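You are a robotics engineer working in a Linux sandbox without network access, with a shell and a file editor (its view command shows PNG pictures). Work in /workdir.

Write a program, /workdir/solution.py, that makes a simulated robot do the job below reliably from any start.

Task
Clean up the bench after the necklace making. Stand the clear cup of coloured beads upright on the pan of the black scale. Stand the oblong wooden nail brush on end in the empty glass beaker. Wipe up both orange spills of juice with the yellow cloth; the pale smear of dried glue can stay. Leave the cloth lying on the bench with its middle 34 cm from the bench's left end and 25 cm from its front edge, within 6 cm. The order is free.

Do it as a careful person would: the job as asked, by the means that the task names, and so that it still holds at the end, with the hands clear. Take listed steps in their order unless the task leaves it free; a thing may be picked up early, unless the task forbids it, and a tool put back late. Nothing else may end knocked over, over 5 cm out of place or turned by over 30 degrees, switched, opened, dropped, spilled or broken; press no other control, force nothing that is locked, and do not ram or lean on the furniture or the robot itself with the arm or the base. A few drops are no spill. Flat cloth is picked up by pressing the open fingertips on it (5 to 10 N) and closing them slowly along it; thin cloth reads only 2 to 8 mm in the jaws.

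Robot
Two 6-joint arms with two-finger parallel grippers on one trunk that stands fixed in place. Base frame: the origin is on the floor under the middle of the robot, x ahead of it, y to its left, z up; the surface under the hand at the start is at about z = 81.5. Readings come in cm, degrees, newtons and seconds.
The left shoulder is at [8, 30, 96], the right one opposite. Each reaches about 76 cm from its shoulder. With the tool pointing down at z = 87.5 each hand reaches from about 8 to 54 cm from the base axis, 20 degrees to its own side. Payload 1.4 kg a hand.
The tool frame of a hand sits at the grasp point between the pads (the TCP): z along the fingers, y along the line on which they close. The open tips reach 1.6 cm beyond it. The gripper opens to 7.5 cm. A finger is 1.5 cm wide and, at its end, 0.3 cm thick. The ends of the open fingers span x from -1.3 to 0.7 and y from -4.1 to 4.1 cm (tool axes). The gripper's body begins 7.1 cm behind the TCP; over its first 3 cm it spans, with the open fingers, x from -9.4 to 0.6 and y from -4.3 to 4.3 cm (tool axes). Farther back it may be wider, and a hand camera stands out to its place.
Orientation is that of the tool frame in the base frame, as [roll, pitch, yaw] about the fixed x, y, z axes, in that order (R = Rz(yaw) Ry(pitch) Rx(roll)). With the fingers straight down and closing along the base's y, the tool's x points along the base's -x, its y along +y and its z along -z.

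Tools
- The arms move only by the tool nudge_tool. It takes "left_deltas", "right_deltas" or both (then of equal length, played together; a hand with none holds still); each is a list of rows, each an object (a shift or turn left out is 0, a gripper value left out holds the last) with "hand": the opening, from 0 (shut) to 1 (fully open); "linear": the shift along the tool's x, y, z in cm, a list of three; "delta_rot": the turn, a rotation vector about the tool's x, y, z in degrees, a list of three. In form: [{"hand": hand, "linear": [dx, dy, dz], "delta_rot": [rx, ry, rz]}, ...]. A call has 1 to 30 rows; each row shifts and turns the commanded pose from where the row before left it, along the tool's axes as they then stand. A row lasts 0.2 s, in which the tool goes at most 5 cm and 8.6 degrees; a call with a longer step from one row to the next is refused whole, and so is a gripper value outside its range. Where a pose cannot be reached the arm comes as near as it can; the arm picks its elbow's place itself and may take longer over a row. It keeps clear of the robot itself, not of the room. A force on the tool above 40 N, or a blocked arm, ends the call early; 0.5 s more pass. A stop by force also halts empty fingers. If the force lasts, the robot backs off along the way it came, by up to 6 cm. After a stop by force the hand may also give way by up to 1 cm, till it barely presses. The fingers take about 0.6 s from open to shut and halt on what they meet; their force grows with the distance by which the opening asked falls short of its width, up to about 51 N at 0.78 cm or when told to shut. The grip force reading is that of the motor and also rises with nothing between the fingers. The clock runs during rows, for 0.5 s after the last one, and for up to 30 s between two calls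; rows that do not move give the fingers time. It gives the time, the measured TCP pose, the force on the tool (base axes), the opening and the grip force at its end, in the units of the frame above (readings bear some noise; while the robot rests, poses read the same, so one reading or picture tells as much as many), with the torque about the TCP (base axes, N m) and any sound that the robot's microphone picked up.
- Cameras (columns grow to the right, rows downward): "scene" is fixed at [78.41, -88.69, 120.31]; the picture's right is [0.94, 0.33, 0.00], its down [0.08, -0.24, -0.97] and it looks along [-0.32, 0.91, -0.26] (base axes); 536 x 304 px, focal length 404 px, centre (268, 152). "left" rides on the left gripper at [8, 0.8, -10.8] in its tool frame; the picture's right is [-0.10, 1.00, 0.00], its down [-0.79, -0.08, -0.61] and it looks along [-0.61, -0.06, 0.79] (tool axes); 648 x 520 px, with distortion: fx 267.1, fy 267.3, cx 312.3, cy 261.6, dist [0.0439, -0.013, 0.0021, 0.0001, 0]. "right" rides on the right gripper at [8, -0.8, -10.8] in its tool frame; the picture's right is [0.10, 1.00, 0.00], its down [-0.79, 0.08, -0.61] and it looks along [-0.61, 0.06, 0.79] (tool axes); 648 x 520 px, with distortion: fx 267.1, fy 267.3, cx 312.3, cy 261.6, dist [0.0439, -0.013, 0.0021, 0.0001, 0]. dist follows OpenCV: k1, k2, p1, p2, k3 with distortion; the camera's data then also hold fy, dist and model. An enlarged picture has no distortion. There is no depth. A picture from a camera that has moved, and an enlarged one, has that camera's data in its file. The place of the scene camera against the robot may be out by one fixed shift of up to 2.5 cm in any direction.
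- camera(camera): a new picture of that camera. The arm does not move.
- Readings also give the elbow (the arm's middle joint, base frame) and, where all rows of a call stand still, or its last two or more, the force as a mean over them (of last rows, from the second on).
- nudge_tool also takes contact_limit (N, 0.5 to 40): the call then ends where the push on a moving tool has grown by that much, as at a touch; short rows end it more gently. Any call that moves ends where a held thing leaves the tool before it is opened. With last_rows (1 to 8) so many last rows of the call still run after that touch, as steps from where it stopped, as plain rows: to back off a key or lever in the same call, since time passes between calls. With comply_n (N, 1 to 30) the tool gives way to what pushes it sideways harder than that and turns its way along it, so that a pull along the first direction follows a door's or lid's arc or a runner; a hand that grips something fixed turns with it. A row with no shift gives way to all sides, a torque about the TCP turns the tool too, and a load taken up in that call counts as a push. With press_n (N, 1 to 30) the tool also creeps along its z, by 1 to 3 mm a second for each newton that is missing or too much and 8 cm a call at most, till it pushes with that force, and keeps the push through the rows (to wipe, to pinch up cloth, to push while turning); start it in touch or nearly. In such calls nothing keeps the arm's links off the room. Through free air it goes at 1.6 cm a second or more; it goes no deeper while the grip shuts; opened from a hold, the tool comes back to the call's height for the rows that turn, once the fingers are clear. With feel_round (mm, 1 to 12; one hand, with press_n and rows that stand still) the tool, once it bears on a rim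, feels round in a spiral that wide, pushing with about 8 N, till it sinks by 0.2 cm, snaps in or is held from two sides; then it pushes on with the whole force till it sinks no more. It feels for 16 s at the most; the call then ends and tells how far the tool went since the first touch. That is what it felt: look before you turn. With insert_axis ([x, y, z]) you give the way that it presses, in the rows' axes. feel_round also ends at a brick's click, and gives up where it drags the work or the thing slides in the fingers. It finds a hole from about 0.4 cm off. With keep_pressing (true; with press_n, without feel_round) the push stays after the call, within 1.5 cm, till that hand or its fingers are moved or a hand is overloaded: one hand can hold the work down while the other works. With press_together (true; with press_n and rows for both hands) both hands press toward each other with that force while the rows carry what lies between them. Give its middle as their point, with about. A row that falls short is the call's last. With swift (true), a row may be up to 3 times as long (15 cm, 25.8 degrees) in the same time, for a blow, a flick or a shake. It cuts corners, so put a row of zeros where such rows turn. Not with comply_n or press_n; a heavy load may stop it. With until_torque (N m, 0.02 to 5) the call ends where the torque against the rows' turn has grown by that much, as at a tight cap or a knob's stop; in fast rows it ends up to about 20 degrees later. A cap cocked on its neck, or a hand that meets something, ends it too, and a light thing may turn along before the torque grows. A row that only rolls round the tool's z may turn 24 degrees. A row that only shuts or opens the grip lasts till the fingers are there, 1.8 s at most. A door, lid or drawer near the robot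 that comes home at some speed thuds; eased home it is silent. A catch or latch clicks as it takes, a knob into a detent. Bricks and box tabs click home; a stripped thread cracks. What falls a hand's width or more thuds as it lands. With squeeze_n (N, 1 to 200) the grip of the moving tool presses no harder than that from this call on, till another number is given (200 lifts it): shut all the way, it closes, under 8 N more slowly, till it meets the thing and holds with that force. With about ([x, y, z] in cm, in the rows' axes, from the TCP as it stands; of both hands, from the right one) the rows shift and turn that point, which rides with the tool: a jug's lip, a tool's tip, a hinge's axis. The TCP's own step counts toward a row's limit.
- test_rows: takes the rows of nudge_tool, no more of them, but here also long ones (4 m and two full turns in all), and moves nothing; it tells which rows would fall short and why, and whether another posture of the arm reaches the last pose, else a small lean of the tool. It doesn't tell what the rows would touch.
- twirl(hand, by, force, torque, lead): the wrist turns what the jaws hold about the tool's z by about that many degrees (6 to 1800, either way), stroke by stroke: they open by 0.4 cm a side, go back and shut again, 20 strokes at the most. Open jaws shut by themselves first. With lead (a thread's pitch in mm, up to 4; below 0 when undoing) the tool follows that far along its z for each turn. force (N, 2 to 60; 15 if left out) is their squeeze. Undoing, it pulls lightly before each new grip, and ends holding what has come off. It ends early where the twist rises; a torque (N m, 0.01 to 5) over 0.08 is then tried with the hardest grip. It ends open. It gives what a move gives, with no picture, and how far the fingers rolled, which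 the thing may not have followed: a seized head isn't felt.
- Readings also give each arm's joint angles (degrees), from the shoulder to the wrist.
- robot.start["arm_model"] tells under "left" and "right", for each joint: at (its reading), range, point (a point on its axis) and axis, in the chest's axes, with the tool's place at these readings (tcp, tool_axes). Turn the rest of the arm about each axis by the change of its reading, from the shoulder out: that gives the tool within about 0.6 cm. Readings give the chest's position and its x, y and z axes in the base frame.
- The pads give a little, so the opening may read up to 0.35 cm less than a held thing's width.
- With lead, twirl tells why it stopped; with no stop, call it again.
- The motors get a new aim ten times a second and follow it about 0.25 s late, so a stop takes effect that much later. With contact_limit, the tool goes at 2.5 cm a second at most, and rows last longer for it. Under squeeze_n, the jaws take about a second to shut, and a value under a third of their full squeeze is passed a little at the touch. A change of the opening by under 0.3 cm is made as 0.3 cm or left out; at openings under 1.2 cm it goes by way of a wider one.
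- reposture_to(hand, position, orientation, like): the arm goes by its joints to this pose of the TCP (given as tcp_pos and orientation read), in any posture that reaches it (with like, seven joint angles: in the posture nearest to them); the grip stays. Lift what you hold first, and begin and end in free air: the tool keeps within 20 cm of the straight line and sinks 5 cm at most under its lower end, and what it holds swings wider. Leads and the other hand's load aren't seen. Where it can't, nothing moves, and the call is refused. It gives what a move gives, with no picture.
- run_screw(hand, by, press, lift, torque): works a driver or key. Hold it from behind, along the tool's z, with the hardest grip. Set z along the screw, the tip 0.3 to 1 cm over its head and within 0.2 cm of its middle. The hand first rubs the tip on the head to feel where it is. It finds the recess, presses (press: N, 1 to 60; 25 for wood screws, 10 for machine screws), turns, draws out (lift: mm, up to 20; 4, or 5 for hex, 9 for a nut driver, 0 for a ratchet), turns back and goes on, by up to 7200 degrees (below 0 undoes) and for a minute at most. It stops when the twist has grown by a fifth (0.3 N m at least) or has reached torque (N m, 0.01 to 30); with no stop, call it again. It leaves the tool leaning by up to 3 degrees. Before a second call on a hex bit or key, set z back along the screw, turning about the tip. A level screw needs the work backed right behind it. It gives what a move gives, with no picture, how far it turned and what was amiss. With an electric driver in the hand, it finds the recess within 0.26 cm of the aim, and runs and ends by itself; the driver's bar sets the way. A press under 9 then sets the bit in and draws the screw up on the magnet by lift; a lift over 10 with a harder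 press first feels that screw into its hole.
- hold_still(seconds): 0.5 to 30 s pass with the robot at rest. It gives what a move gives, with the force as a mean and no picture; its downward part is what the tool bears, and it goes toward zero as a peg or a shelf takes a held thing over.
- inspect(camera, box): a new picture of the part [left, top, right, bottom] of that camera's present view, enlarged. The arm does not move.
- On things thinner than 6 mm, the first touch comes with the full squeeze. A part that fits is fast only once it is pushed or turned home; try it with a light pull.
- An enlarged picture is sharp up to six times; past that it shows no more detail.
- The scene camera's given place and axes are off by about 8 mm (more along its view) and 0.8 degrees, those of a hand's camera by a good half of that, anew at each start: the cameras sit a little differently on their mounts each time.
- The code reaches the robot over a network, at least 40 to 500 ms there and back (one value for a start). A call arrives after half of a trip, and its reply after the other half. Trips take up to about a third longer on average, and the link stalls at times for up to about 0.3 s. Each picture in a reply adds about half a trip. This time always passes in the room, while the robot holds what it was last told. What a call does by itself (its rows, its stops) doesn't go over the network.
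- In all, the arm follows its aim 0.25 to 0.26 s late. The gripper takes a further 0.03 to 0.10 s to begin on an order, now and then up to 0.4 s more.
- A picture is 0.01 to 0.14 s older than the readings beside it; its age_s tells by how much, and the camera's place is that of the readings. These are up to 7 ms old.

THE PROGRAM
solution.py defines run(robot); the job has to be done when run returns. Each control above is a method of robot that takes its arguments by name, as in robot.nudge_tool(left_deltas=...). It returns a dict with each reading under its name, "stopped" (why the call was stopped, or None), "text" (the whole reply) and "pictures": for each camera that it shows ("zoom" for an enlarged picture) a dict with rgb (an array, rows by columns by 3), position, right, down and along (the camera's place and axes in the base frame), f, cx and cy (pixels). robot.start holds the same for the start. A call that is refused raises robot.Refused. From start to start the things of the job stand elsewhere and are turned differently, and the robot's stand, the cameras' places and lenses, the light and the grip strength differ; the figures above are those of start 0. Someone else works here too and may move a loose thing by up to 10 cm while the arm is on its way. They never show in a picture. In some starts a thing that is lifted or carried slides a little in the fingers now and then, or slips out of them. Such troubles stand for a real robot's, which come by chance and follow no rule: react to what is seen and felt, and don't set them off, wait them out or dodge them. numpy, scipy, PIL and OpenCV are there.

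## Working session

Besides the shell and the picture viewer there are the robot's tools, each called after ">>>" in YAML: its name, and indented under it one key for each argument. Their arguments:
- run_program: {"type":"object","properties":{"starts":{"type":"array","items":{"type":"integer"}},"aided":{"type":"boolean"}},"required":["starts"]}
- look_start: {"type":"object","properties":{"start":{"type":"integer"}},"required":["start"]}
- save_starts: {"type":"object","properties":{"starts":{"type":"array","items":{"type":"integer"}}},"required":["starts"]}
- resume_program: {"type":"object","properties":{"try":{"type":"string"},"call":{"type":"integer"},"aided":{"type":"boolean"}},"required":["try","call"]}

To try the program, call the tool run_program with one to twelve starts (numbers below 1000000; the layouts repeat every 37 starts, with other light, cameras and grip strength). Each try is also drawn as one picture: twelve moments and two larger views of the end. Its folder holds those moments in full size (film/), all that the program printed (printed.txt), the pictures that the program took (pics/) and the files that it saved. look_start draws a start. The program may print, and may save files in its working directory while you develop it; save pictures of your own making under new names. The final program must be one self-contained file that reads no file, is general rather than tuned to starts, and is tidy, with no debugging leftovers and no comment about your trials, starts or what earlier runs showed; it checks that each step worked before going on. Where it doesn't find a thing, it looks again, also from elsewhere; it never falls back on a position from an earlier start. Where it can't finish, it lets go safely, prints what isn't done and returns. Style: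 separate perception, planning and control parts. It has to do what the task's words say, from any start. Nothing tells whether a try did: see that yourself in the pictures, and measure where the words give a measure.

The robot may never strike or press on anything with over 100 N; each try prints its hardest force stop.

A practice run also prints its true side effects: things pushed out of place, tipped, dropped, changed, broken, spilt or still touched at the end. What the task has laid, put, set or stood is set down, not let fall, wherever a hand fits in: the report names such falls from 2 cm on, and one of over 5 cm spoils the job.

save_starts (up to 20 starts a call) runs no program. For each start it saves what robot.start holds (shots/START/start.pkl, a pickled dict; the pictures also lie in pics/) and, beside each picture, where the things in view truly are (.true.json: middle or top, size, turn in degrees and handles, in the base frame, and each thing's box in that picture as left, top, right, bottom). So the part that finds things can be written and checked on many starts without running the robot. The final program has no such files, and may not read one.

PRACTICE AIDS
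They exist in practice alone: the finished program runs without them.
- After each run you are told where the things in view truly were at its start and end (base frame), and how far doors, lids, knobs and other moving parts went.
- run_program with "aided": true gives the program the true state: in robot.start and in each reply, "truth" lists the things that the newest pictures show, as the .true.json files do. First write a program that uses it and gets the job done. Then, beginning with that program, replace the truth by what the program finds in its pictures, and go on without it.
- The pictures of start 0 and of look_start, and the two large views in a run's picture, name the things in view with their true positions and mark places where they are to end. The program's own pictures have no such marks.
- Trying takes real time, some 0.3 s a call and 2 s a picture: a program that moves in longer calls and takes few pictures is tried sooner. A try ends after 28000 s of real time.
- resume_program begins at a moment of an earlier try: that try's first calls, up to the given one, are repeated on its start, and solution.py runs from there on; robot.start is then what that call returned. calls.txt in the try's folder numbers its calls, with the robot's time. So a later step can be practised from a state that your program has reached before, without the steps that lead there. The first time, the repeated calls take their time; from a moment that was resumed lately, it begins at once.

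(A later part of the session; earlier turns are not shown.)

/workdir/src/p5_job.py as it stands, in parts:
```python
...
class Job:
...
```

```bash
cd /workdir; cat src/p3_planning.py
```

```text
# ======================================================================================
# Planning: obstacles, routes and grasps
# ======================================================================================

@dataclass
class Prism:
    """An upright obstacle: a rectangle widened by `radius`."""

    pose: Pose
    top: float
    radius: float = 0.0
    half: tuple = (0.0, 0.0)

    def distance(self, points):
        local = np.maximum(np.abs(self.pose.local(points)[..., :2]) - self.half, 0)
        beside = np.hypot(local[..., 0], local[..., 1]) - self.radius
        return np.hypot(np.maximum(beside, 0), np.maximum(points[..., 2] - self.top, 0))


def upright(point):
    return Pose(np.asarray(point, float), np.eye(3))


CUP_TAPER = (CUP_RIM_RADIUS - CUP_FOOT_RADIUS) / CUP_HEIGHT
ROBOT_PLATE = Prism(upright([0, 0, 0]), 88.7, half=(15.6, 45))
BENCH_TOP = Prism(upright([0, 0, 0]), BENCH_Z, half=(100, 150))
ANYTHING_ON_BENCH = Prism(upright([0, 0, 0]), BENCH_Z + BEAKER_HEIGHT + 1, half=(100, 150))
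CLOTH_CELL, JUICE_CELL = 0.3, 0.15   # the spacing of the points that stand for them
LAST_DROPS = 0.4                     # square cm of juice that count as wiped
CLOTH_TOLERANCE = 3.5


@dataclass
class Scene:
    """What is known of the bench. A thing is None while its place is unknown."""

    corner: np.ndarray = None   # front left corner of the bench top
    scale: Pose = None
    cup: np.ndarray = None      # middle of its foot
    beaker: np.ndarray = None   # middle of its rim
    brush: Pose = None          # while it lies on the bench
    brush_in_beaker: bool = False
    stamp: Pose = None
    cloth: np.ndarray = None    # points that it covers
    spills: np.ndarray = None   # points that the puddles covered at first
    juice: np.ndarray = None    # points that have not been seen clean since
    bare: cKDTree = None        # points of the bench with nothing on them

    def obstacles(self, *ignore):
        found = {"plate": ROBOT_PLATE, "bench": BENCH_TOP}
        if self.scale is not None:
            found["scale"] = Prism(self.scale, BENCH_Z + SCALE_HEIGHT + 0.2,
                                   half=(SCALE_LENGTH / 2, SCALE_WIDTH / 2))
        if self.cup is not None:
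            found["cup"] = Prism(upright(self.cup), self.cup[2] + CUP_HEIGHT, CUP_RIM_RADIUS)
        if self.beaker is not None:
            found["beaker"] = Prism(upright(self.beaker), self.beaker[2] + 0.6, BEAKER_RADIUS)
        if self.brush is not None:
            found["brush"] = Prism(on_bench([*self.brush.p[:2], bearing(self.brush.R[:, 0])]),
                                   BENCH_Z + BRUSH_WIDTH, half=(BRUSH_LENGTH / 2, BRUSH_WIDTH / 2))
        if self.stamp is not None:
            found["stamp foot"] = Prism(self.stamp, BENCH_Z + STAMP_FOOT[2],
                                        half=np.array(STAMP_FOOT[:2]) / 2)
            found["stamp knob"] = Prism(self.stamp, BENCH_Z + STAMP_HEIGHT, STAMP_KNOB_RADIUS)
        return [prism for name, prism in found.items() if name not in ignore]

    def brush_parts(self):
        if self.brush_in_beaker:
            return [self.beaker + np.concatenate([circle(BEAKER_RADIUS, z) for z in (0.6, -BEAKER_HEIGHT)])]
        return [] if self.brush is None else [self.brush.apply(BRUSH_BODY)]

    def cup_parts(self):
        return [] if self.cup is None else [self.cup + CUP_POINTS]

    def stamp_parts(self):
        if self.stamp is None:
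            return []
        half = np.array(STAMP_FOOT) * [0.5, 0.5, 0] + 0.4
        return [self.stamp.apply(box_corners(-half, half + STAMP_FOOT[2] * Z)),
                self.stamp.apply(box_corners((-2, -2, 0), (2, 2, STAMP_HEIGHT + 0.4)))]

    def cloth_goal(self):
        return self.corner + [CLOTH_FROM_FRONT, -CLOTH_FROM_LEFT, 0]

    def cup_is_on_pan(self):
        if self.scale is None or self.cup is None:
            return False
        offset = self.scale.local(self.cup)[:2] - [PAN_OFFSET, 0]
        return np.abs(offset).max() < PAN_WIDTH / 2 - CUP_FOOT_RADIUS

    def juice_is_gone(self):
        return self.juice is not None and len(self.juice) * JUICE_CELL ** 2 < LAST_DROPS

    def cloth_is_in_place(self):
        return (self.cloth is not None
                and level_distance(self.cloth.mean(axis=0), self.cloth_goal()) < CLOTH_TOLERANCE)


def hand_spheres(opening):
    """Spheres (x, y, z, radius) in the tool frame that stand for the fingers, body and camera."""
    spheres = [(8.7, 0, -11.8, 2.7), (4.5, 0, -12, 1.6), (1, 0, -12, 1.6), (-4.4, 0, -12.5, 3.2)]
    spheres += [(x, y, z, 0.3) for x in np.linspace(-9.2, 0.5, 5) for y in (-4.1, -2, 0, 2, 4.1)
                for z in (-6.5, -9.8)]
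    for z in (1.6, 1.0, 0.4, -0.2, -0.8, -1.4, -2.0, -2.8, -3.7, -4.8, -6.5):
        back = np.interp(-z, (-1.6, 2, 3.7, 4.8), (-0.7, -3.9, -6.5, -9.6))
        thick = np.interp(-z, (-1.6, 1, 4.8), (0.3, 0.8, 2.3))
        spheres += [(x, side * (opening / 2 + out), z, 0) for x in np.linspace(0.55, back, 5)
                    for side in (-1, 1) for out in (0, thick)]
    return np.array(spheres, float)


def clearance(model, q, opening, obstacles, load=None):
    """The least gap between the arm, with the points `load` in its hand, and its surroundings."""
    elbow, joint, wrist, tcp, axes = model.chain(q + model.offset)
    local = hand_spheres(opening)
    if load is not None:
        local = np.concatenate([local, np.insert(load, 3, 0, axis=1)])
    points = model.drift + np.concatenate(
        [tcp[:, None] + local[:, :3] @ axes.transpose(0, 2, 1),
         np.stack([wrist, joint, (2 * joint + elbow) / 3], axis=1)], axis=1)
    columns = [Prism(upright(model.base), 102, 6.0), Prism(upright(model.base * [1, -1, 1]), 126, 8.0)]
    gaps = np.min([obstacle.distance(points) for obstacle in obstacles + columns], axis=0)
    return (gaps - np.append(local[:, 3], [4.0, 4.0, 3.5])).min(axis=1)


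def comfort(model, poses, opening, obstacles, load=None, gap=1.0):
    """How well the arm takes each pose of a stack: below 0 not at all, 1 well, 1.5 at the most."""
    q = model.joints_for(poses)
    score = np.minimum((model.slack(q) - 2) / 8, 1.5)
    for part in np.array_split(np.flatnonzero(score > 0), 1 + len(q) // 400):
        room = clearance(model, q[part], opening, obstacles, load)
        score[part] = np.minimum(score[part], room / gap - 0.1)
    return score


def choices(*options):
    """Every combination of the options, as one flat array for each."""
    return [column.ravel() for column in np.meshgrid(*options, indexing="ij")]


def joint_line(a, b, step=3.0):
    return np.linspace(a, b, int(np.abs(b - a).max() / step) + 2)


def straight_line(model, a, b):
    """The joints along a straight move of the tool."""
    return np.array([model.joints_for(pose) for pose in [a] + a.line_to(b, 1.0, 3.0)])


def is_clear(model, path, ends, opening, obstacles, load):
    """Whether a path keeps its distance. Near its given ends it may be as close as they are."""
    if model.slack(path).min() < min(0.5, model.slack(ends).min() - 0.1):
        return False
    at_ends = clearance(model, ends, opening, obstacles, load)
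    away = np.linalg.norm(model.true_pose(path).p[:, None] - model.true_pose(ends).p, axis=-1)
    needed = np.minimum((at_ends - 0.3 + 0.12 * away).min(axis=1), 1.8)
    return bool((clearance(model, path, opening, obstacles, load) >= needed).all())


def plan_route(model, start, goal, opening, obstacles, load=None):
    """Legs of joint postures from start to goal, by way of higher postures where needed."""
    ends = np.array([start, goal])
    nodes = list(ends)
    for q in ends:
        nodes += [model.joints_for(model.true_pose(q).shifted(lift * Z)) for lift in (4, 8, 12)]
        nodes += [np.array([q[0], *high, 90, q[5] / 2]) for high in ((5, 85, 80), (15, 65, 72))]
    nodes = [q for i, q in enumerate(nodes) if i < 2 or model.slack(q) > 2]
    queue, done = [(0.0, [0])], set()
    while queue:
        cost, trail = heapq.heappop(queue)
        legs = [joint_line(nodes[a], nodes[b]) for a, b in zip(trail, trail[1:])]
        if trail[-1] in done or legs and not is_clear(model, legs[-1], ends, opening, obstacles, load):
            continue
        if trail[-1] == 1:
            return legs
        done.add(trail[-1])
        for i in set(range(len(nodes))) - done:
            effort = np.linalg.norm((nodes[i] - nodes[trail[-1]]) * [1, 1, 1, 0.6, 0.4, 0.2])
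            heapq.heappush(queue, (cost + effort + 10, trail + [i]))
    raise Trouble("no free route for the arm")


def plan_level_route(model, start, goal, opening, obstacles, load):
    """Legs between two tool poses that keep the load level: up, across, round obstacles, down."""
    ends = np.array([model.joints_for(start), model.joints_for(goal)])
    aside = unit(np.cross(Z, goal.p - start.p + 1e-3 * X))
    halfway = start.R @ Rotation.from_rotvec(start.turn_to(goal) / 2, degrees=True).as_matrix()
    options = sorted(zip(*choices((1.5, 4, 7, 10), (0, -5, 5, -10, 10, -16, 16), (0.5, 0.2))),
                     key=lambda option: 2 * option[0] + abs(option[1]))
    for lift, detour, share in options:
        z = max(start.p[2], goal.p[2]) + lift
        middle = Pose(at_height(start.p + share * (goal.p - start.p) + detour * aside, z), halfway)
        stops = [start, Pose(at_height(start.p, z), start.R), *[middle] * bool(detour),
                 Pose(at_height(goal.p, z), goal.R), goal]
        legs = [straight_line(model, a, b) for a, b in zip(stops, stops[1:])]
        if is_clear(model, np.concatenate(legs), ends, opening, obstacles, load):
            return legs
    return None


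def plan_look(eyes, points, obstacles):
    """The arm and tool pose whose camera shows most of the points, from near and steeply above.

    `eyes` holds one earlier picture from each open hand, which tells what its camera can see.
    """
    middle, plans = at_height(points.mean(axis=0), BENCH_Z), []
    for eye in eyes:
        turn, tilt, back, height = choices(np.arange(-60, 61, 20), np.arange(-12, 49, 10),
                                           (0, 5, 10, 15, 20), (22, 26, 30, 34))
        yaw = bearing(middle - eye.model.base) + turn
        axes = tool_axes(yaw, tilt)
        poses = Pose(middle - back[:, None] * heading(yaw) + np.outer(height, Z) - axes @ eye.mount.p, axes)
        shown = eye.sees(eye.tool.apply((points - poses.p[:, None]) @ axes)).mean(axis=1)
        score = 6 * shown + 20 * height / (height ** 2 + back ** 2) - np.abs(turn) / 600
        score[comfort(eye.model, poses, FULL_OPENING, obstacles, gap=3) < 0.3] = 0
        plans.append((score.max(), eye.model.side, poses[score.argmax()]))
    score, side, pose = max(plans, key=lambda plan: plan[0])
    if score < 3:
        raise Trouble("no arm can look at that place")
    return side, pose


@dataclass
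class Transfer:
    """How one arm takes a thing and where it puts it. `held` is the thing's pose in the tool frame."""

    side: str
    opening: float
    pick: Pose
    place: Pose
    held: Pose
    score: float


APPROACH = 9.0   # a grasp is neared from this far


def standoff(poses, distance):
    """Away from a grasp: back along fingers that slant from the camera, else straight up."""
    away = np.where(poses.R[..., 2:, 0] < 0, -poses.R[..., 2], Z)
    return poses.shifted(distance * away)


def approach_comfort(model, poses, opening, obstacles, gap):
    return np.min([comfort(model, standoff(poses, back), opening, obstacles, gap=gap)
                   for back in (0, 3, APPROACH)], axis=0)


CUP_POINTS = np.concatenate([circle(CUP_FOOT_RADIUS + CUP_TAPER * z, z, 14)
                             for z in np.linspace(0, CUP_HEIGHT, 4)])


def rim_grasp(wall, tilt):
    """The tool in the cup's frame, pinching its left (+1) or right (-1) wall flat from above."""
    depth, axes = 2.3, tool_axes(0, tilt)
    tips = axes @ np.array([0.5, 0, 1.6]), axes @ np.array([-0.7, 0, 1.6])
    lowest = np.minimum(tips[0][:, 2], tips[1][:, 2])
    back = tips[0][:, 0] - (lowest + depth - tips[0][:, 2]) * np.tan(np.radians(tilt))
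    front = tips[1][:, 0] + depth * np.tan(np.radians(np.maximum(42 - tilt, 0)))
    rim = Pose(np.outer(wall * (CUP_RIM_RADIUS - 0.2), Y) + CUP_HEIGHT * Z,
               rot(X, -wall * np.degrees(np.arctan(CUP_TAPER))))
    return rim.times(Pose(np.outer(-(back + front) / 2, X) - np.outer(lowest + depth, Z), axes))


def plan_cup(models, scene):
    """The best way to pinch the cup's rim and stand it on the pan with one tilt of the hand."""
    opening, plans = 3.8, []
    wall, tilt = choices((-1, 1), np.arange(10, 56, 5.0))
    grasps = rim_grasp(wall, tilt)
    for model in models:
        grasp, turn = choices(np.arange(len(wall)), np.arange(-75, 76, 15.0))
        picks = Pose(scene.cup, rot(Z, bearing(scene.cup - model.base) + turn)).times(grasps[grasp])
        taking = np.minimum(
            approach_comfort(model, picks, opening, scene.obstacles("cup"), 1.5),
            comfort(model, picks.shifted(4 * Z), opening, scene.obstacles("cup"), gap=1.5))
        taking = (taking - np.abs(turn) / 300).reshape(len(wall), -1)
        grasp, turn, short = choices(np.arange(len(wall)), np.arange(-30, 31, 10.0), (0.3, 1.2, 2.0))
        pan = scene.scale.apply([PAN_OFFSET, 0, SCALE_HEIGHT])
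        spots = pan - np.outer(short, heading(bearing(pan - model.base)))
        places = Pose(spots, rot(Z, bearing(pan - model.base) + turn)).times(grasps[grasp])
        putting = np.min([comfort(model, places.shifted(lift * Z), opening, scene.obstacles("cup"))
                          for lift in (0, 4)], axis=0)
        putting = (putting - np.abs(turn) / 300 - short / 3).reshape(len(wall), -1)
        for k in range(len(wall)):
            place = places[k * putting.shape[1] + putting[k].argmax()]
            plans += [Transfer(model.side, opening, picks[k * taking.shape[1] + i], place, grasps[k].inverse(),
                               min(taking[k, i], putting[k].max() + 0.5) - tilt[k] / 100)
                      for i in np.argsort(-taking[k])[:3]
                      if taking[k, i] > 0 and putting[k].max() > -0.5]
    for plan in sorted(plans, key=lambda plan: -plan.score)[:25]:
        model = next(model for model in models if model.side == plan.side)
        if plan_level_route(model, plan.pick.shifted(Z), plan.place.shifted(1.5 * Z), 0.5,
                            scene.obstacles("cup"), plan.held.apply(CUP_POINTS)):
            return plan
    raise Trouble("no way to carry the cup to the scale")


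BRUSH_POINTS = np.concatenate([BRUSH_BODY[:16] * [scale, 1, flip] for scale in (1, 0.4) for flip in (1, -1)])
GRIP_FROM_END, GRIP_ABOVE_MIDDLE = 1.25, 0.9
BRUSH_RELEASE = 4.3   # the opening that lets the brush go inside the beaker


def level_brush(brush, ends):
    """The brush's frame with z up, once as it is (0) and once end for end (1)."""
    return Pose(brush.p, rot(Z, bearing(brush.R[..., 0]) + 180 * np.asarray(ends)))


def end_grasp(tilt):
    """The tool in the brush's frame, on its +x end and slanted towards the other end."""
    return Pose(np.array([BRUSH_LENGTH / 2 - GRIP_FROM_END, 0, GRIP_ABOVE_MIDDLE]), tool_axes(0, -tilt))


def hanging_in_beaker(beaker, yaw, lean, held):
    """The tool's pose when the held brush hangs as deep in the beaker as the fingers allow.

    `lean` is the brush's angle from upright; its middle is in the middle of the beaker.
    """
    down = -held.R[..., 0]
    axes = tool_axes(yaw, np.degrees(np.arctan2(down[..., 0], down[..., 2])) - lean)
    middle = (axes @ held.p[..., None])[..., 0]
    fingers = hand_spheres(BRUSH_RELEASE)[:, :3] @ np.swapaxes(axes, -1, -2)
    over_rim = np.abs(level_distance(fingers, middle[..., None, :]) - BEAKER_RADIUS) < 0.55
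    z = np.maximum(beaker[2] - np.where(over_rim, fingers[..., 2], 1.0).min(axis=-1),
                   beaker[2] - BEAKER_HEIGHT + 0.4 + BRUSH_LENGTH / 2 - middle[..., 2])
    return Pose((beaker - middle) * [1, 1, 0] + z[..., None] * Z, axes)


def hover_over_beaker(place, held, height=BRUSH_LENGTH + 0.5):
    return place.shifted(height * (place.R @ held.R)[..., 0])


def peek_at_beaker(model, beaker, yaw, lean, held):
    """The brush high, slanted and beside the beaker, so that the camera has the whole rim in view."""
    axes = hanging_in_beaker(beaker, yaw, lean + 15, held).R
    beside = beaker + rot(Z, yaw) @ [-3, 6.5 * model.sign, 2.6]
    return Pose(beside - axes @ held.apply(-BRUSH_LENGTH / 2 * X), axes)


def plan_insertion(model, scene, held):
    """The best yaw and lean in which an arm lowers the held brush into the beaker, and its score."""
    turn, lean = choices(np.arange(-90, 91, 7.5), (0.0, 3.0, 6.0, 9.0))
    yaw = bearing(scene.beaker - model.base) + turn
    places = hanging_in_beaker(scene.beaker, yaw, lean, held)
    others = scene.obstacles("brush", "beaker")
    stops = (peek_at_beaker(model, scene.beaker, yaw, lean, held), hover_over_beaker(places, held),
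             places, places.backed(6))
    score = np.min([comfort(model, poses, BRUSH_RELEASE, others, gap=1.5) for poses in stops], axis=0)
    best = np.argmax(np.where(score > 0, score - lean / 12 - np.abs(turn) / 200, score - 9))
    return yaw[best], lean[best], score[best] - lean[best] / 20


def end_grasp_options(models, scene, brushes):
    """For each arm, end and slant: the scores of a stack of brush poses, and how it is done."""
    obstacles = scene.obstacles("brush")
    for model, tilt in [(model, tilt) for model in models for tilt in (30.0, 25.0, 20.0, 15.0)]:
        held = end_grasp(tilt).inverse()
        yaw, lean, putting = plan_insertion(model, scene, held)
        if putting < 0.1:
            continue
        place = hanging_in_beaker(scene.beaker, yaw, lean, held)
        for end, opening in [(end, opening) for end in (0, 1) for opening in (6.2, 5.2)]:
            picks = level_brush(brushes, end).times(end_grasp(tilt))
            taking = np.minimum(approach_comfort(model, picks, opening, obstacles, 0.5),
                                comfort(model, picks.shifted(5 * Z), opening, obstacles, gap=0.5))
            score = np.minimum(np.minimum(taking, putting), 1.1) - 0.15 * (opening < 6) - abs(tilt - 27) / 50
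            yield Transfer(model.side, opening, picks, place, held, score)


def plan_brush(models, scene):
    """The way to take the brush by one end and lower it into the beaker, or None."""
    best = max(end_grasp_options(models, scene, scene.brush[None]),
               key=lambda plan: plan.score[0], default=None)
    if best is None or best.score[0] < 0.35:
        return None
    return Transfer(best.side, best.opening, best.pick[0], best.place, best.held, best.score[0])


def plan_brush_turn(models, scene):
    """The way to lay the brush down anew, so that an arm can then take it by one end."""
    x, y, yaw = choices(np.arange(26, 51, 4.0), np.arange(-42, 63, 4.0), np.arange(0, 180, 22.5))
    spots = Pose(np.stack([x, y, np.full(len(x), scene.brush.p[2])], axis=1), rot(Z, yaw))
    footprint = np.array([(a, b, 0) for a in np.linspace(-6, 6, 7) for b in (-3, 0, 3)])
    corners = spots.p[:, None] + footprint @ spots.R.transpose(0, 2, 1)
    own = (np.abs(level_brush(scene.brush, 0).local(corners)[..., :2]) < [7.5, 5]).all(axis=-1)
    on_top = (corners[..., 0] > scene.corner[0] + 2) & (corners[..., 1] < scene.corner[1] - 2)
    spots = spots[(((scene.bare.query(corners[..., :2])[0] < 0.6) | own) & on_top).all(axis=1)]
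    later = np.max([np.full(len(spots.p), -1.0)]
                   + [plan.score for plan in end_grasp_options(models, scene, spots)], axis=0)
    spots, later = spots[later > 0.4], later[later > 0.4]
    obstacles, plans = scene.obstacles("brush"), []
    for model, end, tilt, opening in [(model, end, tilt, opening) for model in models for end in (0, 1)
                                      for tilt in (0, 15, 30) for opening in (6.2, 5.2)]:
        grasp = Pose(GRIP_ABOVE_MIDDLE * Z, tool_axes(0, tilt))
        pick = level_brush(scene.brush, [end]).times(grasp)
        taking = approach_comfort(model, pick, opening, obstacles, 0.5)[0] - 0.15 * (opening < 6)
        for flip in (0, 1) if taking > 0 and len(later) else ():
            places = level_brush(spots, flip).times(grasp)
            score = (np.minimum(approach_comfort(model, places, 5.2, obstacles, 0.5), later).clip(-9, 1.2)
                     + taking - level_distance(spots.p, scene.brush.p) / 60 - tilt / 200)
            score[model.slack(model.joints_for(places)) < 4] = -9
            plans.append(Transfer(model.side, opening, pick[0], places[score.argmax()],
                                  grasp.inverse(), score.max()))
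    best = max(plans, key=lambda plan: plan.score, default=None)
    if best is None or best.score < -1:
        raise Trouble("no way to take the brush")
    return best


PINCH_OPENING = 5.0


def on_tips(point, axes):
    """The tool with the lowest corner of its fingertips at a point."""
    corners = np.array([(0.55, 0, 1.6), (-0.7, 0, 1.6)]) @ np.swapaxes(axes, -1, -2)
    return Pose(point - corners.mean(axis=-2) * [1, 1, 0] - corners[..., 2:].min(axis=-2) * Z, axes)


def leading_spot(cloth, towards):
    """A spot well within the cloth, on the side from which it is pulled towards a point."""
    around = cKDTree(cloth).query_ball_point(cloth, 3.5, return_length=True)
    within = cloth[around > 0.97 * around.max()]
    middle = cloth.mean(axis=0)
    ahead, aside, _ = ((within - middle) @ rot(Z, bearing(towards - middle))).T
    return within[np.argmax(ahead - np.abs(aside))]


def wiping_way(scene):
    """Fingertip points that pull the cloth to and fro over the juice, then back to its place.

    Spread out, it takes all the juice in one long stroke and is folded over on the way back.
    Once folded, it takes one patch at a time.
    """
    juice, spread = scene.juice, len(scene.cloth) * CLOTH_CELL ** 2 > 350
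    if not spread:
        densest = juice[cKDTree(juice).query_ball_point(juice, 2.0, return_length=True).argmax()]
        juice = juice[level_distance(juice, densest) < 4]
    low, high = juice.min(axis=0), juice.max(axis=0)
    lane = (low[1] + high[1]) / 2
    nearest = max(low[0] - (7.5 if spread else 4.5), scene.corner[0] + 3.5)
    stroke = [np.array([x, lane + 2 * (-1) ** k, BENCH_Z + 0.6])
              for k, x in enumerate(np.arange(max(high[0], nearest + 2) + 1, nearest, -1.7))]
    end, lift = scene.cloth_goal() + (3.5 if spread else 1) * X, (6 if spread else 3) * Z
    back = np.linspace(at_height([stroke[-1][0] + 5, lane], BENCH_Z), end - 5 * X, 4) + lift
    return [leading_spot(scene.cloth, at_height([low[0], lane], BENCH_Z)), *stroke, *back, end + 1.2 * Z]


def laying_way(scene):
    """Fingertip points that pull the cloth's middle to its place."""
    shift = scene.cloth_goal() - scene.cloth.mean(axis=0)
    spot = leading_spot(scene.cloth, scene.cloth_goal())
    return [spot, *np.linspace(spot + Z, spot + shift + unit(shift) + Z, 4)]


def plan_drag(models, scene, way):
    """The arm and tool poses that take the fingertips along a way, from a pinch at its start.

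    The hand's attitude is the cheapest sequence: clear of things, steep, and changing little.
    """
    obstacles = scene.obstacles("bench")
    yaw, tilt = choices(np.arange(-90, 91, 15.0), np.arange(0, 46, 5.0))
    axes = tool_axes(yaw, tilt)
    change = ((yaw[:, None] - yaw) / 25) ** 2 + ((tilt[:, None] - tilt) / 20) ** 2
    plans = []
    for model in models:
        total, trails = tilt / 20 + np.abs(yaw) / 60, np.zeros((len(yaw), 0), int)
        for k, point in enumerate(way):
            poses = on_tips(point, axes)
            ease = (comfort(model, poses, 1.0, obstacles, gap=1.5) if 0 < k < len(way) - 1
                    else approach_comfort(model, poses, PINCH_OPENING, obstacles, 1.5))
            before = (total + change).argmin(axis=1) if k else np.arange(len(yaw))
            total = (total[before] + change[np.arange(len(yaw)), before] + tilt / 300
                     + np.where(ease > 0.1, 2 * np.maximum(1.1 - ease, 0), np.inf))
            trails = np.column_stack([trails[before], np.arange(len(yaw))])
        plans.append((total.min(), model.side,
                      [on_tips(point, axes[i]) for point, i in zip(way, trails[total.argmin()])]))
    cost, side, poses = min(plans, key=lambda plan: plan[0])
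    if not np.isfinite(cost):
        raise Trouble("no arm can pull the cloth that way")
    return side, poses
```

```bash
cd /workdir; cat src/p4_control.py
```

```text
# ======================================================================================
# Control: moving an arm and its hand
# ======================================================================================

FAST, CARRY, SLOW, WIPE, CREEP = 3.6, 1.8, 1.0, 0.6, 0.4   # cm in a row of 0.2 s
MOST_ROWS = 30


class Link:
    """The robot and its newest readings."""

    def __init__(self, robot):
        self.robot, self.state = robot, robot.start

    def call(self, name, **arguments):
        try:
            reply = getattr(self.robot, name)(**arguments)
        except self.robot.Refused as refusal:
            raise Trouble(f"the robot refused a move: {refusal}") from refusal
        if "time" in reply:
            self.state = reply
        return reply


def paced(model, path, speed):
    """Postures along a path, one for each row, starting and stopping softly."""
    poses = model.read_pose(path)
    turns = Rotation.from_matrix(poses.R)
    effort = np.maximum(np.linalg.norm(np.diff(poses.p, axis=0), axis=1) / speed,
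                        np.degrees((turns[:-1].inv() * turns[1:]).magnitude()) / min(4 * speed, 7.5))
    run = np.append(0, np.cumsum(effort + 1e-6))
    count = int(np.ceil(run[-1])) + 2
    shares = np.minimum(np.minimum(np.arange(count), np.arange(count)[::-1]) / 3 + 1 / 3, 1)
    marks = np.append(0, np.cumsum(shares)) * run[-1] / shares.sum()
    return np.stack([np.interp(marks, run, joint) for joint in path.T], axis=1)


@dataclass
class Load:
    """A thing in the hand."""

    name: str
    points: np.ndarray   # its surface, in its own frame
    held: Pose           # its pose in the tool frame
    home: Pose           # its pose before it was lifted
    width: float         # the opening that it gave
    release: float       # the opening that lets it go


class Arm:
    """Moves one arm by true poses. Rows are relative, so each move starts from the readings."""

    def __init__(self, link, side):
        self.link, self.side = link, side
        self.model = ArmModel(side, link.state)
        self.load = None

    def reading(self, name):
        return self.link.state[f"{self.side}_{name}"]

    @property
    def joints(self):
        return np.delete(self.reading("joint angles"), 2)

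    @property
    def tool(self):
        return self.model.true_pose(self.joints)

    @property
    def opening(self):
        return self.reading("gripper_width")

    @property
    def carried(self):
        """The points of the load in the tool frame."""
        return self.load and self.load.held.apply(self.load.points)

    def has_load(self):
        return self.load is not None and self.opening > 0.45 * self.load.width

    def play(self, rows, **options):
        for first in range(0, len(rows), MOST_ROWS):
            reply = self.link.call("nudge_tool", **options,
                                   **{f"{self.side}_deltas": rows[first:first + MOST_ROWS]})
            if reply["stopped"] or any("out of reach" in key for key in reply):
                raise Trouble(f"the {self.side} arm stopped: {reply['stopped'] or 'out of reach'}")
            if self.load is not None and not self.has_load():
                raise Trouble(f"the {self.load.name} has left the fingers")

    def follow(self, legs, speed):
        """Goes along legs of joint postures, the first of which begins where the arm is."""
        rows = []
        for leg in legs:
            if not np.isfinite(leg).all() or self.model.slack(leg[-1]) < -1:
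                raise Trouble(f"the {self.side} arm cannot reach there")
            poses = self.model.read_pose(paced(self.model, leg, speed))
            rows += [{"linear": poses[i].local(poses.p[i + 1]).tolist(),
                      "delta_rot": poses[i].turn_to(poses[i + 1]).tolist()}
                     for i in range(len(poses.p) - 1)]
        self.play(rows)

    def travel(self, goal, obstacles, speed=FAST):
        """Goes to a posture or pose by a route that keeps clear of the obstacles."""
        q = self.model.joints_for(goal) if isinstance(goal, Pose) else goal
        if self.model.slack(q) < 0:
            raise Trouble(f"the {self.side} arm cannot reach there")
        if np.abs(q - self.joints).max() > 1.5:
            self.follow(plan_route(self.model, self.joints, q, self.opening, obstacles, self.carried), speed)

    def carry(self, goal, obstacles):
        """Takes the load to a pose, level and low. All but the cup may go another way if need be."""
        legs = plan_level_route(self.model, self.tool, goal, self.opening, obstacles, self.carried)
        if legs is not None:
            self.follow(legs, SLOW)
        elif self.load.name != "cup":
            self.travel(goal, obstacles, CARRY)
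        else:
            raise Trouble("no free way for the cup")

    def glide(self, *poses, speed=SLOW):
        """Goes through the poses in straight lines, without a stop."""
        lines = [straight_line(self.model, a, b) for a, b in zip([self.tool, *poses], poses)]
        self.follow([np.concatenate(lines)], speed)

    def settle(self, pose, speed=SLOW, within=0.2):
        """Goes straight to a pose and takes out what the soft joints leave of the way."""
        for _ in range(4):
            tool = self.tool
            miss = np.linalg.norm(pose.p - tool.p)
            if miss < within and np.linalg.norm(tool.turn_to(pose)) < 1.2:
                return
            self.glide(pose, speed=speed)
        if np.linalg.norm(pose.p - self.tool.p) > 1.0:
            raise Trouble(f"something holds the {self.side} hand back")

    def rise(self, height):
        """Lifts the hand, leaning it outward or drawing it in where its reach asks for that."""
        tool = self.tool
        inward = unit((self.model.base - tool.p) * [1, 1, 0])
        for share, lean, back in zip(*choices((1, 0.7, 0.4), (0, 8, 16, 24), (0, 3))):
            pose = Pose(tool.p + share * height * Z + back * inward,
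                        rot(np.cross(Z, inward), lean) @ tool.R)
            if self.model.slack(self.model.joints_for(pose)) > 2:
                return self.glide(pose, speed=CARRY)
        raise Trouble(f"the {self.side} hand cannot rise")

    def jaw_rows(self, width, steps):
        widths = np.linspace(self.opening, width, steps + 1)[1:]
        return [{"hand": float(np.clip(w / FULL_OPENING, 0, 1))} for w in widths] + [{}, {}]

    def open(self, width, steps=1):
        self.load = None
        if abs(width - self.opening) > 0.3:
            self.play(self.jaw_rows(width, steps))

    def grip(self, force):
        self.play(self.jaw_rows(0, 1), squeeze_n=force)

    def pinch(self):
        """Presses the open fingertips on the cloth just under them and draws them together."""
        self.play([{}] * 8, press_n=7)
        self.play(self.jaw_rows(0, 12), press_n=7, squeeze_n=50)

    def look(self):
        picture = self.link.call("camera", camera=self.side)["pictures"][self.side]
        return View(picture, self.model, self.joints, self.opening)
```

```bash
cd /workdir; cat src/p5_job.py; cat dev/build.sh dev/rec.py dev/load.py; ls runs | tail -20
```

```text
# ======================================================================================
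# The job
# ======================================================================================

PARKED = np.array([-50, 5, 89, 84, 90, -30.0])
SURVEY = np.array([PARKED, [-15, 0, 94, 84, 90, 0], [20, 0, 94, 84, 90, 0], [50, 5, 89, 84, 90, 20],
                   [32, 22, 58, 75, 90, 0], [-5, 22, 58, 75, 90, 0]])
SURVEY_SWINGS = (0, 12, -12)   # each new survey looks from other places than the last
ATTEMPTS = 6
SEARCH_REACH = 16.0
HOVER = 1.5                    # a thing is held this high before it is set down


class Moved(Trouble):
    """A thing was found in a new place, so the step needs a new plan."""


class Job:
    def __init__(self, robot):
        link = Link(robot)
        self.arms = {side: Arm(link, side) for side in SIDES}
        self.models = [arm.model for arm in self.arms.values()]
        self.eyes = {}
        self.tries = Counter()
        self.scene = Scene()

    def unfinished(self):
        """What is still to do, in order, each with the step that does it."""
        scene = self.scene
        steps = [("the cup is not on the scale", scene.cup_is_on_pan(), self.cup_to_scale),
                 ("the brush is not in the beaker", scene.brush_in_beaker, self.brush_to_beaker),
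                 ("the juice is not wiped up", scene.juice_is_gone(), self.wipe),
                 ("the cloth is not in its place", scene.cloth_is_in_place(), self.lay_cloth)]
        return {name: step for name, done, step in steps if not done}

    def next_step(self):
        return next((step for step in self.unfinished().values() if self.tries[step] < ATTEMPTS), None)

    def attempt(self, step):
        """Runs a step. Returns whether the scene is still known well enough to go on."""
        self.tries[step] += 1
        try:
            step()
        except Moved as news:
            print(f"Planning anew: {news}.")
        except (Trouble, ValueError) as trouble:
            print(f"Looking again: {trouble}.")
            if not isinstance(trouble, Trouble): import traceback; print(traceback.format_exc()[-600:])
            return False
        return True

    def work(self):
        """Does what is unfinished, with a new survey after each failure and one at the end."""
        while any(self.attempt(self.survey) for _ in SURVEY_SWINGS) and self.next_step():
            while self.next_step() and self.attempt(self.next_step()):
                pass

    # ---- moving about

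    def use(self, side):
        """The arm of this side, with the other one out of its way."""
        self.arms[SIDES[side == SIDES[0]]].travel(PARKED, self.scene.obstacles())
        return self.arms[side]

    def withdraw(self):
        """Puts back what a hand still holds, lifts both hands clear and swings them aside."""
        for arm in self.arms.values():
            if arm.has_load():
                self.hover(arm, arm.load.home)
                self.set_down(arm)
            elif arm.opening < 3:
                arm.open(3)
            if clearance(arm.model, arm.joints[None], arm.opening, [ANYTHING_ON_BENCH])[0] < 2:
                arm.rise(9)
            arm.open(FULL_OPENING)
            arm.travel(PARKED, [ANYTHING_ON_BENCH])

    # ---- looking

    def tour(self, arm):
        """Pictures of the bench from high above. The first ones also calibrate the arm."""
        views, swing = [], SURVEY_SWINGS[(self.tries[self.survey] - 1) % len(SURVEY_SWINGS)]
        for posture in SURVEY + swing * np.eye(6)[0]:
            arm.travel(posture, [ANYTHING_ON_BENCH])
            views.append(arm.look())
        arm.travel(PARKED, [ANYTHING_ON_BENCH])
        if arm.side not in self.eyes:
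            for calibrate in (calibrate_joints, calibrate_mount, calibrate_colour):
                calibrate(arm.model, views)
            self.eyes[arm.side] = views[0]
            print(arm.side, arm.model.offset, arm.model.camera_shift, arm.model.grey)
        return views

    def survey(self):
        """Finds everything on the bench. What is not seen keeps its last known place."""
        self.withdraw()
        views = [view for arm in self.arms.values() for view in self.tour(arm)]
        scene = self.scene
        if scene.corner is None:
            scene.corner = find_bench(views, Grid((8, -70), (85, 85), 0.4))
        if scene.corner is None:
            raise Trouble("the bench's edges were not seen")
        front, left, _ = scene.corner
        grid = Grid((front - 1, -62), (82, left + 1), CLOTH_CELL)
        for name in ("scale", "cup", "beaker", "cloth"):
            self.seek(name, views, grid)
        scene.brush_in_beaker = scene.beaker is not None and shows_wood_in(views, scene.beaker)
        scene.brush = None if scene.brush_in_beaker else find_brush(views, grid)
        scene.stamp = find_stamp(views, Grid((front, -32), (70, left), 0.3), scene.brush_parts()) or scene.stamp
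        if scene.spills is None:
            spills = [spill for spill in find_spills(views, grid, scene.brush_parts() + scene.stamp_parts())
                      if any(level_distance(spill[0], model.base) < 50 for model in self.models)]
            scene.spills = np.concatenate(spills) if spills else None
            print("spills", [(s.mean(0), round(len(s) * .09)) for s in spills], "corner", scene.corner)
        scene.bare = cKDTree(grid.points(0)[top_view(views, is_bench, grid, BENCH_Z)[0] > 0.6][:, :2])
        print("survey: in beaker", scene.brush_in_beaker, "brush", scene.brush and (scene.brush.p, round(float(bearing(scene.brush.R[:, 0]))), scene.brush.R[:, 2]), "stamp", scene.stamp and scene.stamp.p)

    def find_standing_cup(self, views, grid):
        """The cup's foot, on the scale or on the bench."""
        scale = self.scene.scale
        if scale is not None:
            cup = find_cup(views, grid, BENCH_Z + SCALE_HEIGHT)
            if cup is not None and (np.abs(scale.local(cup)[:2]) < [SCALE_LENGTH / 2, SCALE_WIDTH / 2]).all():
                return cup
        return find_cup(views, grid)

    def seek(self, name, views, grid):
        """Whether the pictures show a thing; if so, the scene takes its new place."""
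        finder = {"scale": find_scale, "cup": self.find_standing_cup, "brush": find_brush, "cloth": find_cloth,
                  "beaker": lambda views, grid: find_beaker(views, grid, self.scene.cup)}[name]
        found = finder(views, grid)
        if found is not None:
            setattr(self.scene, name, found)
        print(name, "not seen" if found is None else self.place_of(name), len(views))
        return found is not None

    def place_of(self, name):
        thing = getattr(self.scene, name)
        if thing is None:
            raise Trouble(f"the {name} was not found")
        return thing.p if isinstance(thing, Pose) else np.reshape(thing, (-1, 3)).mean(axis=0)

    def spot(self, name, view):
        """Finds a thing round its last known place in one picture. Returns how far it has moved."""
        before = self.place_of(name)
        if not self.seek(name, [view], Grid.around(before, SEARCH_REACH, 0.2)):
            raise Trouble(f"the {name} is out of sight")
        return level_distance(self.place_of(name), before)

    def look_down_on(self, points):
        side, pose = plan_look(self.eyes.values(), points, self.scene.obstacles())
        arm = self.use(side)
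        arm.open(FULL_OPENING)
        arm.travel(pose, self.scene.obstacles())
        return arm.look()

    # ---- taking and setting down

    def close_in(self, arm, name, plan):
        """Brings the open hand to a grasp, looking at the thing on the way and following it."""
        grasp = plan.pick
        arm.open(plan.opening)
        arm.travel(standoff(grasp, APPROACH), self.scene.obstacles())
        for back in (APPROACH, APPROACH / 2):
            arm.settle(standoff(grasp, back), within=0.4)
            moved = self.spot(name, arm.look())
            axes = grasp.times(plan.held).R
            if name == "brush":
                ends = level_brush(self.scene.brush, [0, 1]).R
                axes = ends[np.argmax(ends[:, :, 0] @ axes[:, 0])]
            seen = Pose(self.place_of(name), axes).times(plan.held.inverse())
            if moved > 2.0 or np.linalg.norm(grasp.turn_to(seen)) > 12:
                arm.glide(standoff(grasp, APPROACH))
                raise Moved(f"the {name} has moved")
            grasp = seen
        arm.settle(grasp)
        return grasp

    def take(self, name, plan, points, force, widths):
        """Grips a thing and checks by the opening that it is between the fingers."""
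        arm = self.use(plan.side)
        home = self.close_in(arm, name, plan).times(plan.held)
        arm.grip(force)
        print(name, "grip", arm.opening, arm.reading("grasp_force"))
        if not widths[0] < arm.opening < widths[1]:
            arm.open(plan.opening)
            raise Trouble(f"the fingers did not shut on the {name}")
        arm.load = Load(name, points, plan.held, home, arm.opening, min(plan.opening, arm.opening + 2))
        return arm

    def hover(self, arm, place):
        """Carries the load to just above a pose."""
        goal = place.times(arm.load.held.inverse()).shifted(HOVER * Z)
        arm.carry(goal, self.scene.obstacles(arm.load.name))
        arm.settle(goal, within=0.3)

    def set_down(self, arm):
        """Lowers the hovering load till it bears on what is under it, lets go and draws back."""
        arm.glide(arm.tool.shifted(-(HOVER + 0.5) * Z), speed=CREEP)
        print("down", arm.tool.times(arm.load.held).p, arm.reading("wrist_force"))
        arm.open(arm.load.release, steps=4)
        arm.glide(standoff(arm.tool, APPROACH))

    # ---- the cup

    def cup_to_scale(self):
        scene = self.scene
        self.place_of("cup"), self.place_of("scale")
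        plan = plan_cup(self.models, scene)
        arm = self.take("cup", plan, CUP_POINTS, 15, (0.15, 1.2))
        place = plan.place.times(plan.held)
        self.hover(arm, place)
        view = arm.look()
        foot = view.tool.times(plan.held).p
        seen = find_cup([view], Grid.around(foot, 8, 0.2), foot[2])
        print("held cup", foot, seen, arm.opening)
        if seen is None or level_distance(seen, foot) > 2.5:
            raise Trouble("the cup does not hang in the hand as it should")
        if not scale_is_at(view, scene.scale):
            raise Trouble("the scale is not under the cup")
        self.set_down(arm)
        scene.cup = place.p
        self.spot("cup", arm.look())
        if not scene.cup_is_on_pan():
            raise Trouble("the cup is not on the pan")

    # ---- the brush

    def take_brush(self, plan):
        return self.take("brush", plan, BRUSH_POINTS, 50, (BRUSH_WIDTH - 1.2, BRUSH_WIDTH + 0.6))

    def turn_brush(self):
        """Lays the brush down anew, so that it can be taken by one end."""
        plan = plan_brush_turn(self.models, self.scene)
        arm = self.take_brush(plan)
        place = plan.place.times(plan.held)
        self.hover(arm, place)
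        self.set_down(arm)
        self.scene.brush = place
        self.spot("brush", arm.look())

    def brush_to_beaker(self):
        scene = self.scene
        self.place_of("brush"), self.place_of("beaker")
        plan = plan_brush(self.models, scene)
        if plan is None:
            self.turn_brush()
            plan = plan_brush(self.models, scene)
        if plan is None:
            raise Moved("the brush still lies awkwardly")
        arm = self.take_brush(plan)
        wood = arm.load.home.local(scene.brush.apply(BRUSH_WOOD))
        arm.glide(arm.tool.shifted(4 * Z))
        self.check_brush(arm, wood)
        self.lower_into_beaker(arm, self.bring_over_beaker(arm, wood))
        scene.brush = None
        scene.brush_in_beaker = shows_wood_in([arm.look()], scene.beaker)
        if not scene.brush_in_beaker:
            raise Trouble("the brush does not show in the beaker")

    def check_brush(self, arm, wood):
        """Measures how the brush sits in the hand now. Returns the picture, with the brush blanked."""
        view = arm.look()
        seen = find_held_brush(view, arm.load.held, wood)
        print("held brush", arm.opening, seen and (seen.p, arm.load.held.turn_to(seen)))
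        if seen is None:
            raise Trouble("the brush does not sit in the hand as it should")
        arm.load.held = seen
        view.hide(view.tool.apply(seen.apply(BRUSH_BODY)))
        return view

    def bring_over_beaker(self, arm, wood):
        """Carries the brush till it hangs over the beaker's middle. Returns the pose to lower it to."""
        scene, load = self.scene, arm.load
        for _ in range(ATTEMPTS):
            yaw, lean, score = plan_insertion(arm.model, scene, load.held)
            print("insertion", round(yaw), lean, round(score, 2))
            if score < -0.4:
                raise Trouble("the beaker is out of this hand's reach")
            surroundings = Prism(upright(scene.beaker), scene.beaker[2], BEAKER_RADIUS + 10)
            arm.travel(peek_at_beaker(arm.model, scene.beaker, yaw, lean, load.held),
                       scene.obstacles("brush") + [surroundings], CARRY)
            held = load.held
            moved = self.spot("beaker", self.check_brush(arm, wood))
            if moved > 1.5 or np.linalg.norm(held.turn_to(load.held)) > 8:
                continue
            held = load.held
            place = hanging_in_beaker(scene.beaker, yaw, lean, held)
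            arm.glide(hover_over_beaker(place, held, BRUSH_LENGTH + 1.5), speed=CARRY)
            arm.settle(hover_over_beaker(place, held))
            view = self.check_brush(arm, wood)
            lower_ends = [pose.apply(-BRUSH_LENGTH / 2 * X) for pose in (held, load.held)]
            if beaker_is_at(view, scene.beaker) and np.linalg.norm(np.subtract(*lower_ends)) < 0.4:
                return place
        raise Trouble("the brush does not come to rest over the beaker")

    def lower_into_beaker(self, arm, place):
        held = arm.load.held
        try:
            for height in (BRUSH_LENGTH - 3.5, 1.5):
                arm.settle(hover_over_beaker(place, held, height), within=0.3)
                arm.look()
            arm.glide(place, speed=CREEP)
        except Trouble:
            if arm.has_load():
                arm.glide(hover_over_beaker(place, held, BRUSH_LENGTH + 2))
            raise
        print("brush down", arm.tool.p - place.p, arm.tool.times(held).p)
        arm.open(BRUSH_RELEASE)
        arm.glide(arm.tool.backed(3).shifted(Z), arm.tool.backed(8).shifted(5 * Z))

    # ---- the cloth

    def inspect_cloth(self):
        """Finds where the cloth lies and what is left of the juice."""
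        scene = self.scene
        middle = self.place_of("cloth")
        views = [self.look_down_on(np.concatenate([scene.cloth[::40], middle + circle(15, count=24)]))]
        if scene.spills is not None:
            margin = np.concatenate([scene.spills[::20] + step for step in circle(4, count=4)])
            if views[0].sees(margin).min() < 0.5:
                views.append(self.look_down_on(margin))
        if not self.seek("cloth", views, Grid.around(middle, SEARCH_REACH + 14, CLOTH_CELL)):
            raise Trouble("the cloth is out of sight")
        if scene.spills is not None:
            view = views[-1]
            low = np.maximum(scene.spills.min(axis=0) - 10, [scene.corner[0] + 1, -np.inf, 0])
            grid = Grid(low, scene.spills.max(axis=0) + 8, JUICE_CELL)
            cloth = find_cloth([view], Grid.around(middle, SEARCH_REACH + 14, CLOTH_CELL))
            for part in scene.brush_parts() + scene.stamp_parts() + scene.cup_parts():
                view.hide(part)
            scene.juice = find_juice(view, grid, scene.cloth if cloth is None else cloth,
                                     scene.spills if scene.juice is None else scene.juice)
            print("juice", round(len(scene.juice) * JUICE_CELL ** 2, 2), scene.juice.mean(0) if len(scene.juice) else "", "cloth area", round(len(scene.cloth) * .09))

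    def drag_cloth(self, way):
        """Pinches the cloth at the first point of a way, takes it along the rest and lets go."""
        scene = self.scene
        side, (pinch, *poses) = plan_drag(self.models, scene, way)
        print("drag", side, [(p.p.round(0), round(float(bearing(p.R[:, 1]) - 90)), round(np.degrees(np.arccos(-p.R[2, 2])))) for p in (pinch, poses[len(poses) // 2], poses[-1])])
        arm = self.use(side)
        arm.open(PINCH_OPENING)
        arm.travel(standoff(pinch, APPROACH), scene.obstacles())
        arm.settle(standoff(pinch, APPROACH / 2), within=0.6)
        view = arm.look()
        around = way[0] + circle(2.0, count=12)
        if sample(is_cloth(view), view.project(around))[view.sees(around) > 0.5].mean() < 0.7:
            arm.glide(standoff(pinch, APPROACH))
            self.inspect_cloth()
            raise Moved("the cloth is not under the fingers")
        arm.settle(pinch.shifted(0.8 * Z), within=0.4)
        arm.pinch()
        print("pinched", arm.opening, arm.tool.p - pinch.p)
        if arm.opening < 0.12:
            raise Trouble("the fingers did not catch the cloth")
        arm.load = Load("cloth", np.zeros((0, 3)), upright([0, 0, 0]), pinch.shifted(Z), arm.opening, PINCH_OPENING)
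        arm.settle(pinch.shifted(1.2 * Z), within=0.5)
        arm.glide(*poses, speed=WIPE)
        print("dragged", arm.opening, arm.tool.p - poses[-1].p)
        arm.open(PINCH_OPENING)
        arm.glide(standoff(poses[-1], APPROACH))
        scene.cloth = scene.cloth + (scene.cloth_goal() - self.place_of("cloth"))
        self.inspect_cloth()

    def wipe(self):
        self.place_of("spills")
        if self.scene.juice is None:
            self.inspect_cloth()
        if not self.scene.juice_is_gone():
            self.drag_cloth(wiping_way(self.scene))

    def lay_cloth(self):
        self.place_of("cloth")
        self.drag_cloth(laying_way(self.scene))


def run(robot):
    job = Job(robot)
    job.work()
    for name in job.unfinished():
        print(f"Not done: {name}.")
#!/bin/bash
cd /workdir; cat src/p*.py > solution.py
for f in "$@"; do [ "$f" = dev ] && cat dev/rec.py >> solution.py || cat "$f" >> solution.py; done
python -m py_compile solution.py && wc -l solution.py


# ---- development recorder
import pickle as _pk, sys as _sys, time as _tm, traceback as _tb
_run = run
class _Rec:
    def __init__(s, robot):
        s._r = robot; s.start = robot.start; s.Refused = robot.Refused; s._f = open('rec.pkl', 'wb'); s._n = 0; s._put('start', {}, robot.start)
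    def _put(s, name, kw, r):
        r = dict(r)
        r['pictures'] = {c: {**p, 'rgb': cv2.imencode('.png', p['rgb'])[1]} for c, p in r.get('pictures', {}).items()}
        _pk.dump((name, kw, r), s._f); s._f.flush()
        if 'time' in r: _Out.t = r['time']
        _Out.n = s._n; s._n += 1
    def __getattr__(s, name):
        def f(**kw):
            r = getattr(s._r, name)(**kw); s._put(name, kw, r); return r
        return f
class _Out:
    t = 0; n = 0
    def __init__(s): s.f = open('out.txt', 'w', buffering=1); s.new = True
    def write(s, x):
        if s.new: s.f.write(f'[{_Out.n} {_Out.t:.0f}s] ')
        s.f.write(x); s.new = x.endswith('\n')
    def flush(s): pass
def run(robot):
    old = _sys.stdout; _sys.stdout = _Out(); t0 = _tm.time()
    np.set_printoptions(suppress=True, precision=2, linewidth=200)
    try: _run(_Rec(robot))
    except Exception: print(_tb.format_exc()); raise
    finally:
        print('real', round(_tm.time() - t0), 'cpu', round(_tm.process_time())); _sys.stdout = old
import pickle, cv2, numpy as np, sys, os, glob
sys.path.insert(0,'/workdir/dev')
def load(run):
    out=[]
    with open(f'/workdir/runs/{run}/rec.pkl','rb') as f:
        while True:
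            try: name,kw,r=pickle.load(f)
            except EOFError: break
            for p in r.get('pictures',{}).values(): p['rgb']=cv2.imdecode(p['rgb'],1)
            out.append((name,kw,r))
    return out
def parts(*names):
    g={'__name__':'sol'}
    import types
    m=types.ModuleType('sol'); sys.modules['sol']=m
    for f in sorted(glob.glob('/workdir/src/p*.py')):
        if not names or any(n in f for n in names): exec(compile(open(f).read(),f,'exec'),m.__dict__)
    return m
import json
np.set_printoptions(suppress=True,precision=2,linewidth=200)
STARTS=[0,1,2,3,5,10,11,12,16,17,23,32]
def truth(n):
    d={}
    for f in glob.glob(f'/workdir/shots/{n%37}/pics/*.true.json'):
        d.update({t['name']:t for t in json.load(open(f))['things']})
    return d
def shift(n):
    c=truth(n)['cleaning cloth']['centre']; return np.array([c[0]-56.2,c[1]-5.8,0])
def views_of(S,run,start_pics=False):
    L=load(run); st=L[0][2]; M={s:S.ArmModel(s,st) for s in S.SIDES}; V={s:[] for s in S.SIDES}; last=st
    for i,(n,k,r) in enumerate(L):
        if 'time' in r: last=r
        for c,p in r.get('pictures',{}).items():
            if c in M and (i or start_pics):
                v=S.View(p,M[c],np.delete(last[c+'_joint angles'],2),last[c+'_gripper_width']); v.call=i; v.side=c; v.state=last; V[c].append(v)
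    return M,V
def calibrated(S,run,**k):
    M,V=views_of(S,run,**k)
    for s in S.SIDES:
        sv=V[s][:6]
        S.calibrate_joints(M[s],sv); S.calibrate_mount(M[s],sv); S.calibrate_colour(M[s],sv)
        for v in V[s]: v.relocate()
    return M,V
008_start0
009_start0
009_start1
009_start10
009_start11
009_start12
009_start16
009_start17
009_start2
009_start23
009_start3
009_start32
009_start5
010_start0
011_start0
011_start3
012_start0
013_start0
014_start0
014_start32
```

```bash
cd /workdir; cat > dev/t_nocloth.py <<'EOF'


_unf = Job.unfinished
Job.unfinished = lambda self: {k: v for k, v in _unf(self).items() if "cloth" not in k and "juice" not in k}
EOF
cat > dev/t_lenient.py <<'EOF'


_bia = beaker_is_at
def beaker_is_at(view, beaker):
    _bia(view, beaker)
    return True
EOF
dev/build.sh dev/t_nocloth.py dev/t_lenient.py dev; cat dev/dbg2.py; cat dev/ed.py
```

```text
1858 solution.py
import sys,warnings; sys.path.insert(0,'/workdir/dev'); warnings.simplefilter('ignore')
from load import *
S=parts(); S.print=lambda *a:None
for run,n,cs in (('011_start3',3,(81,83)),('014_start0',0,(67,70)),('014_start32',32,(79,))):
    M,V=calibrated(S,run); b=np.array(truth(n)['lab beaker']['centre']); b[2]=90.9
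    for v in V['left']:
        if v.call in cs:
            held=S.find_held_brush(v,S.end_grasp(20.).inverse(),S.BRUSH_WOOD); v.hide(v.tool.apply(held.apply(S.BRUSH_BODY)))
            f=lambda d:S.match_outline(v,S.log_value(v),b+d+S.BEAKER_RIM,.6,S.dark_line)[-1]
            print(run,v.call,len(f(0)),round(f(0).mean(),2),[[(round(float(f(d).mean()),1),len(f(d))) for d in S.circle(r,count=6)] for r in (2,5)])
def edit(p,*pairs):
    p='/workdir/src/'+p; s=open(p).read()
    for a,b in pairs:
        assert s.count(a)==1,(p,a,s.count(a))
        s=s.replace(a,b)
    open(p,'w').write(s)
def between(p,a,b,new):
    """replace from the start of a up to (not including) b; b=None: to the end"""
    p='/workdir/src/'+p; s=open(p).read(); assert s.count(a)==1,(a,s.count(a)); i=s.index(a); j=len(s) if b is None else s.index(b,i+1)
    open(p,'w').write(s[:i]+new+s[j:])
```

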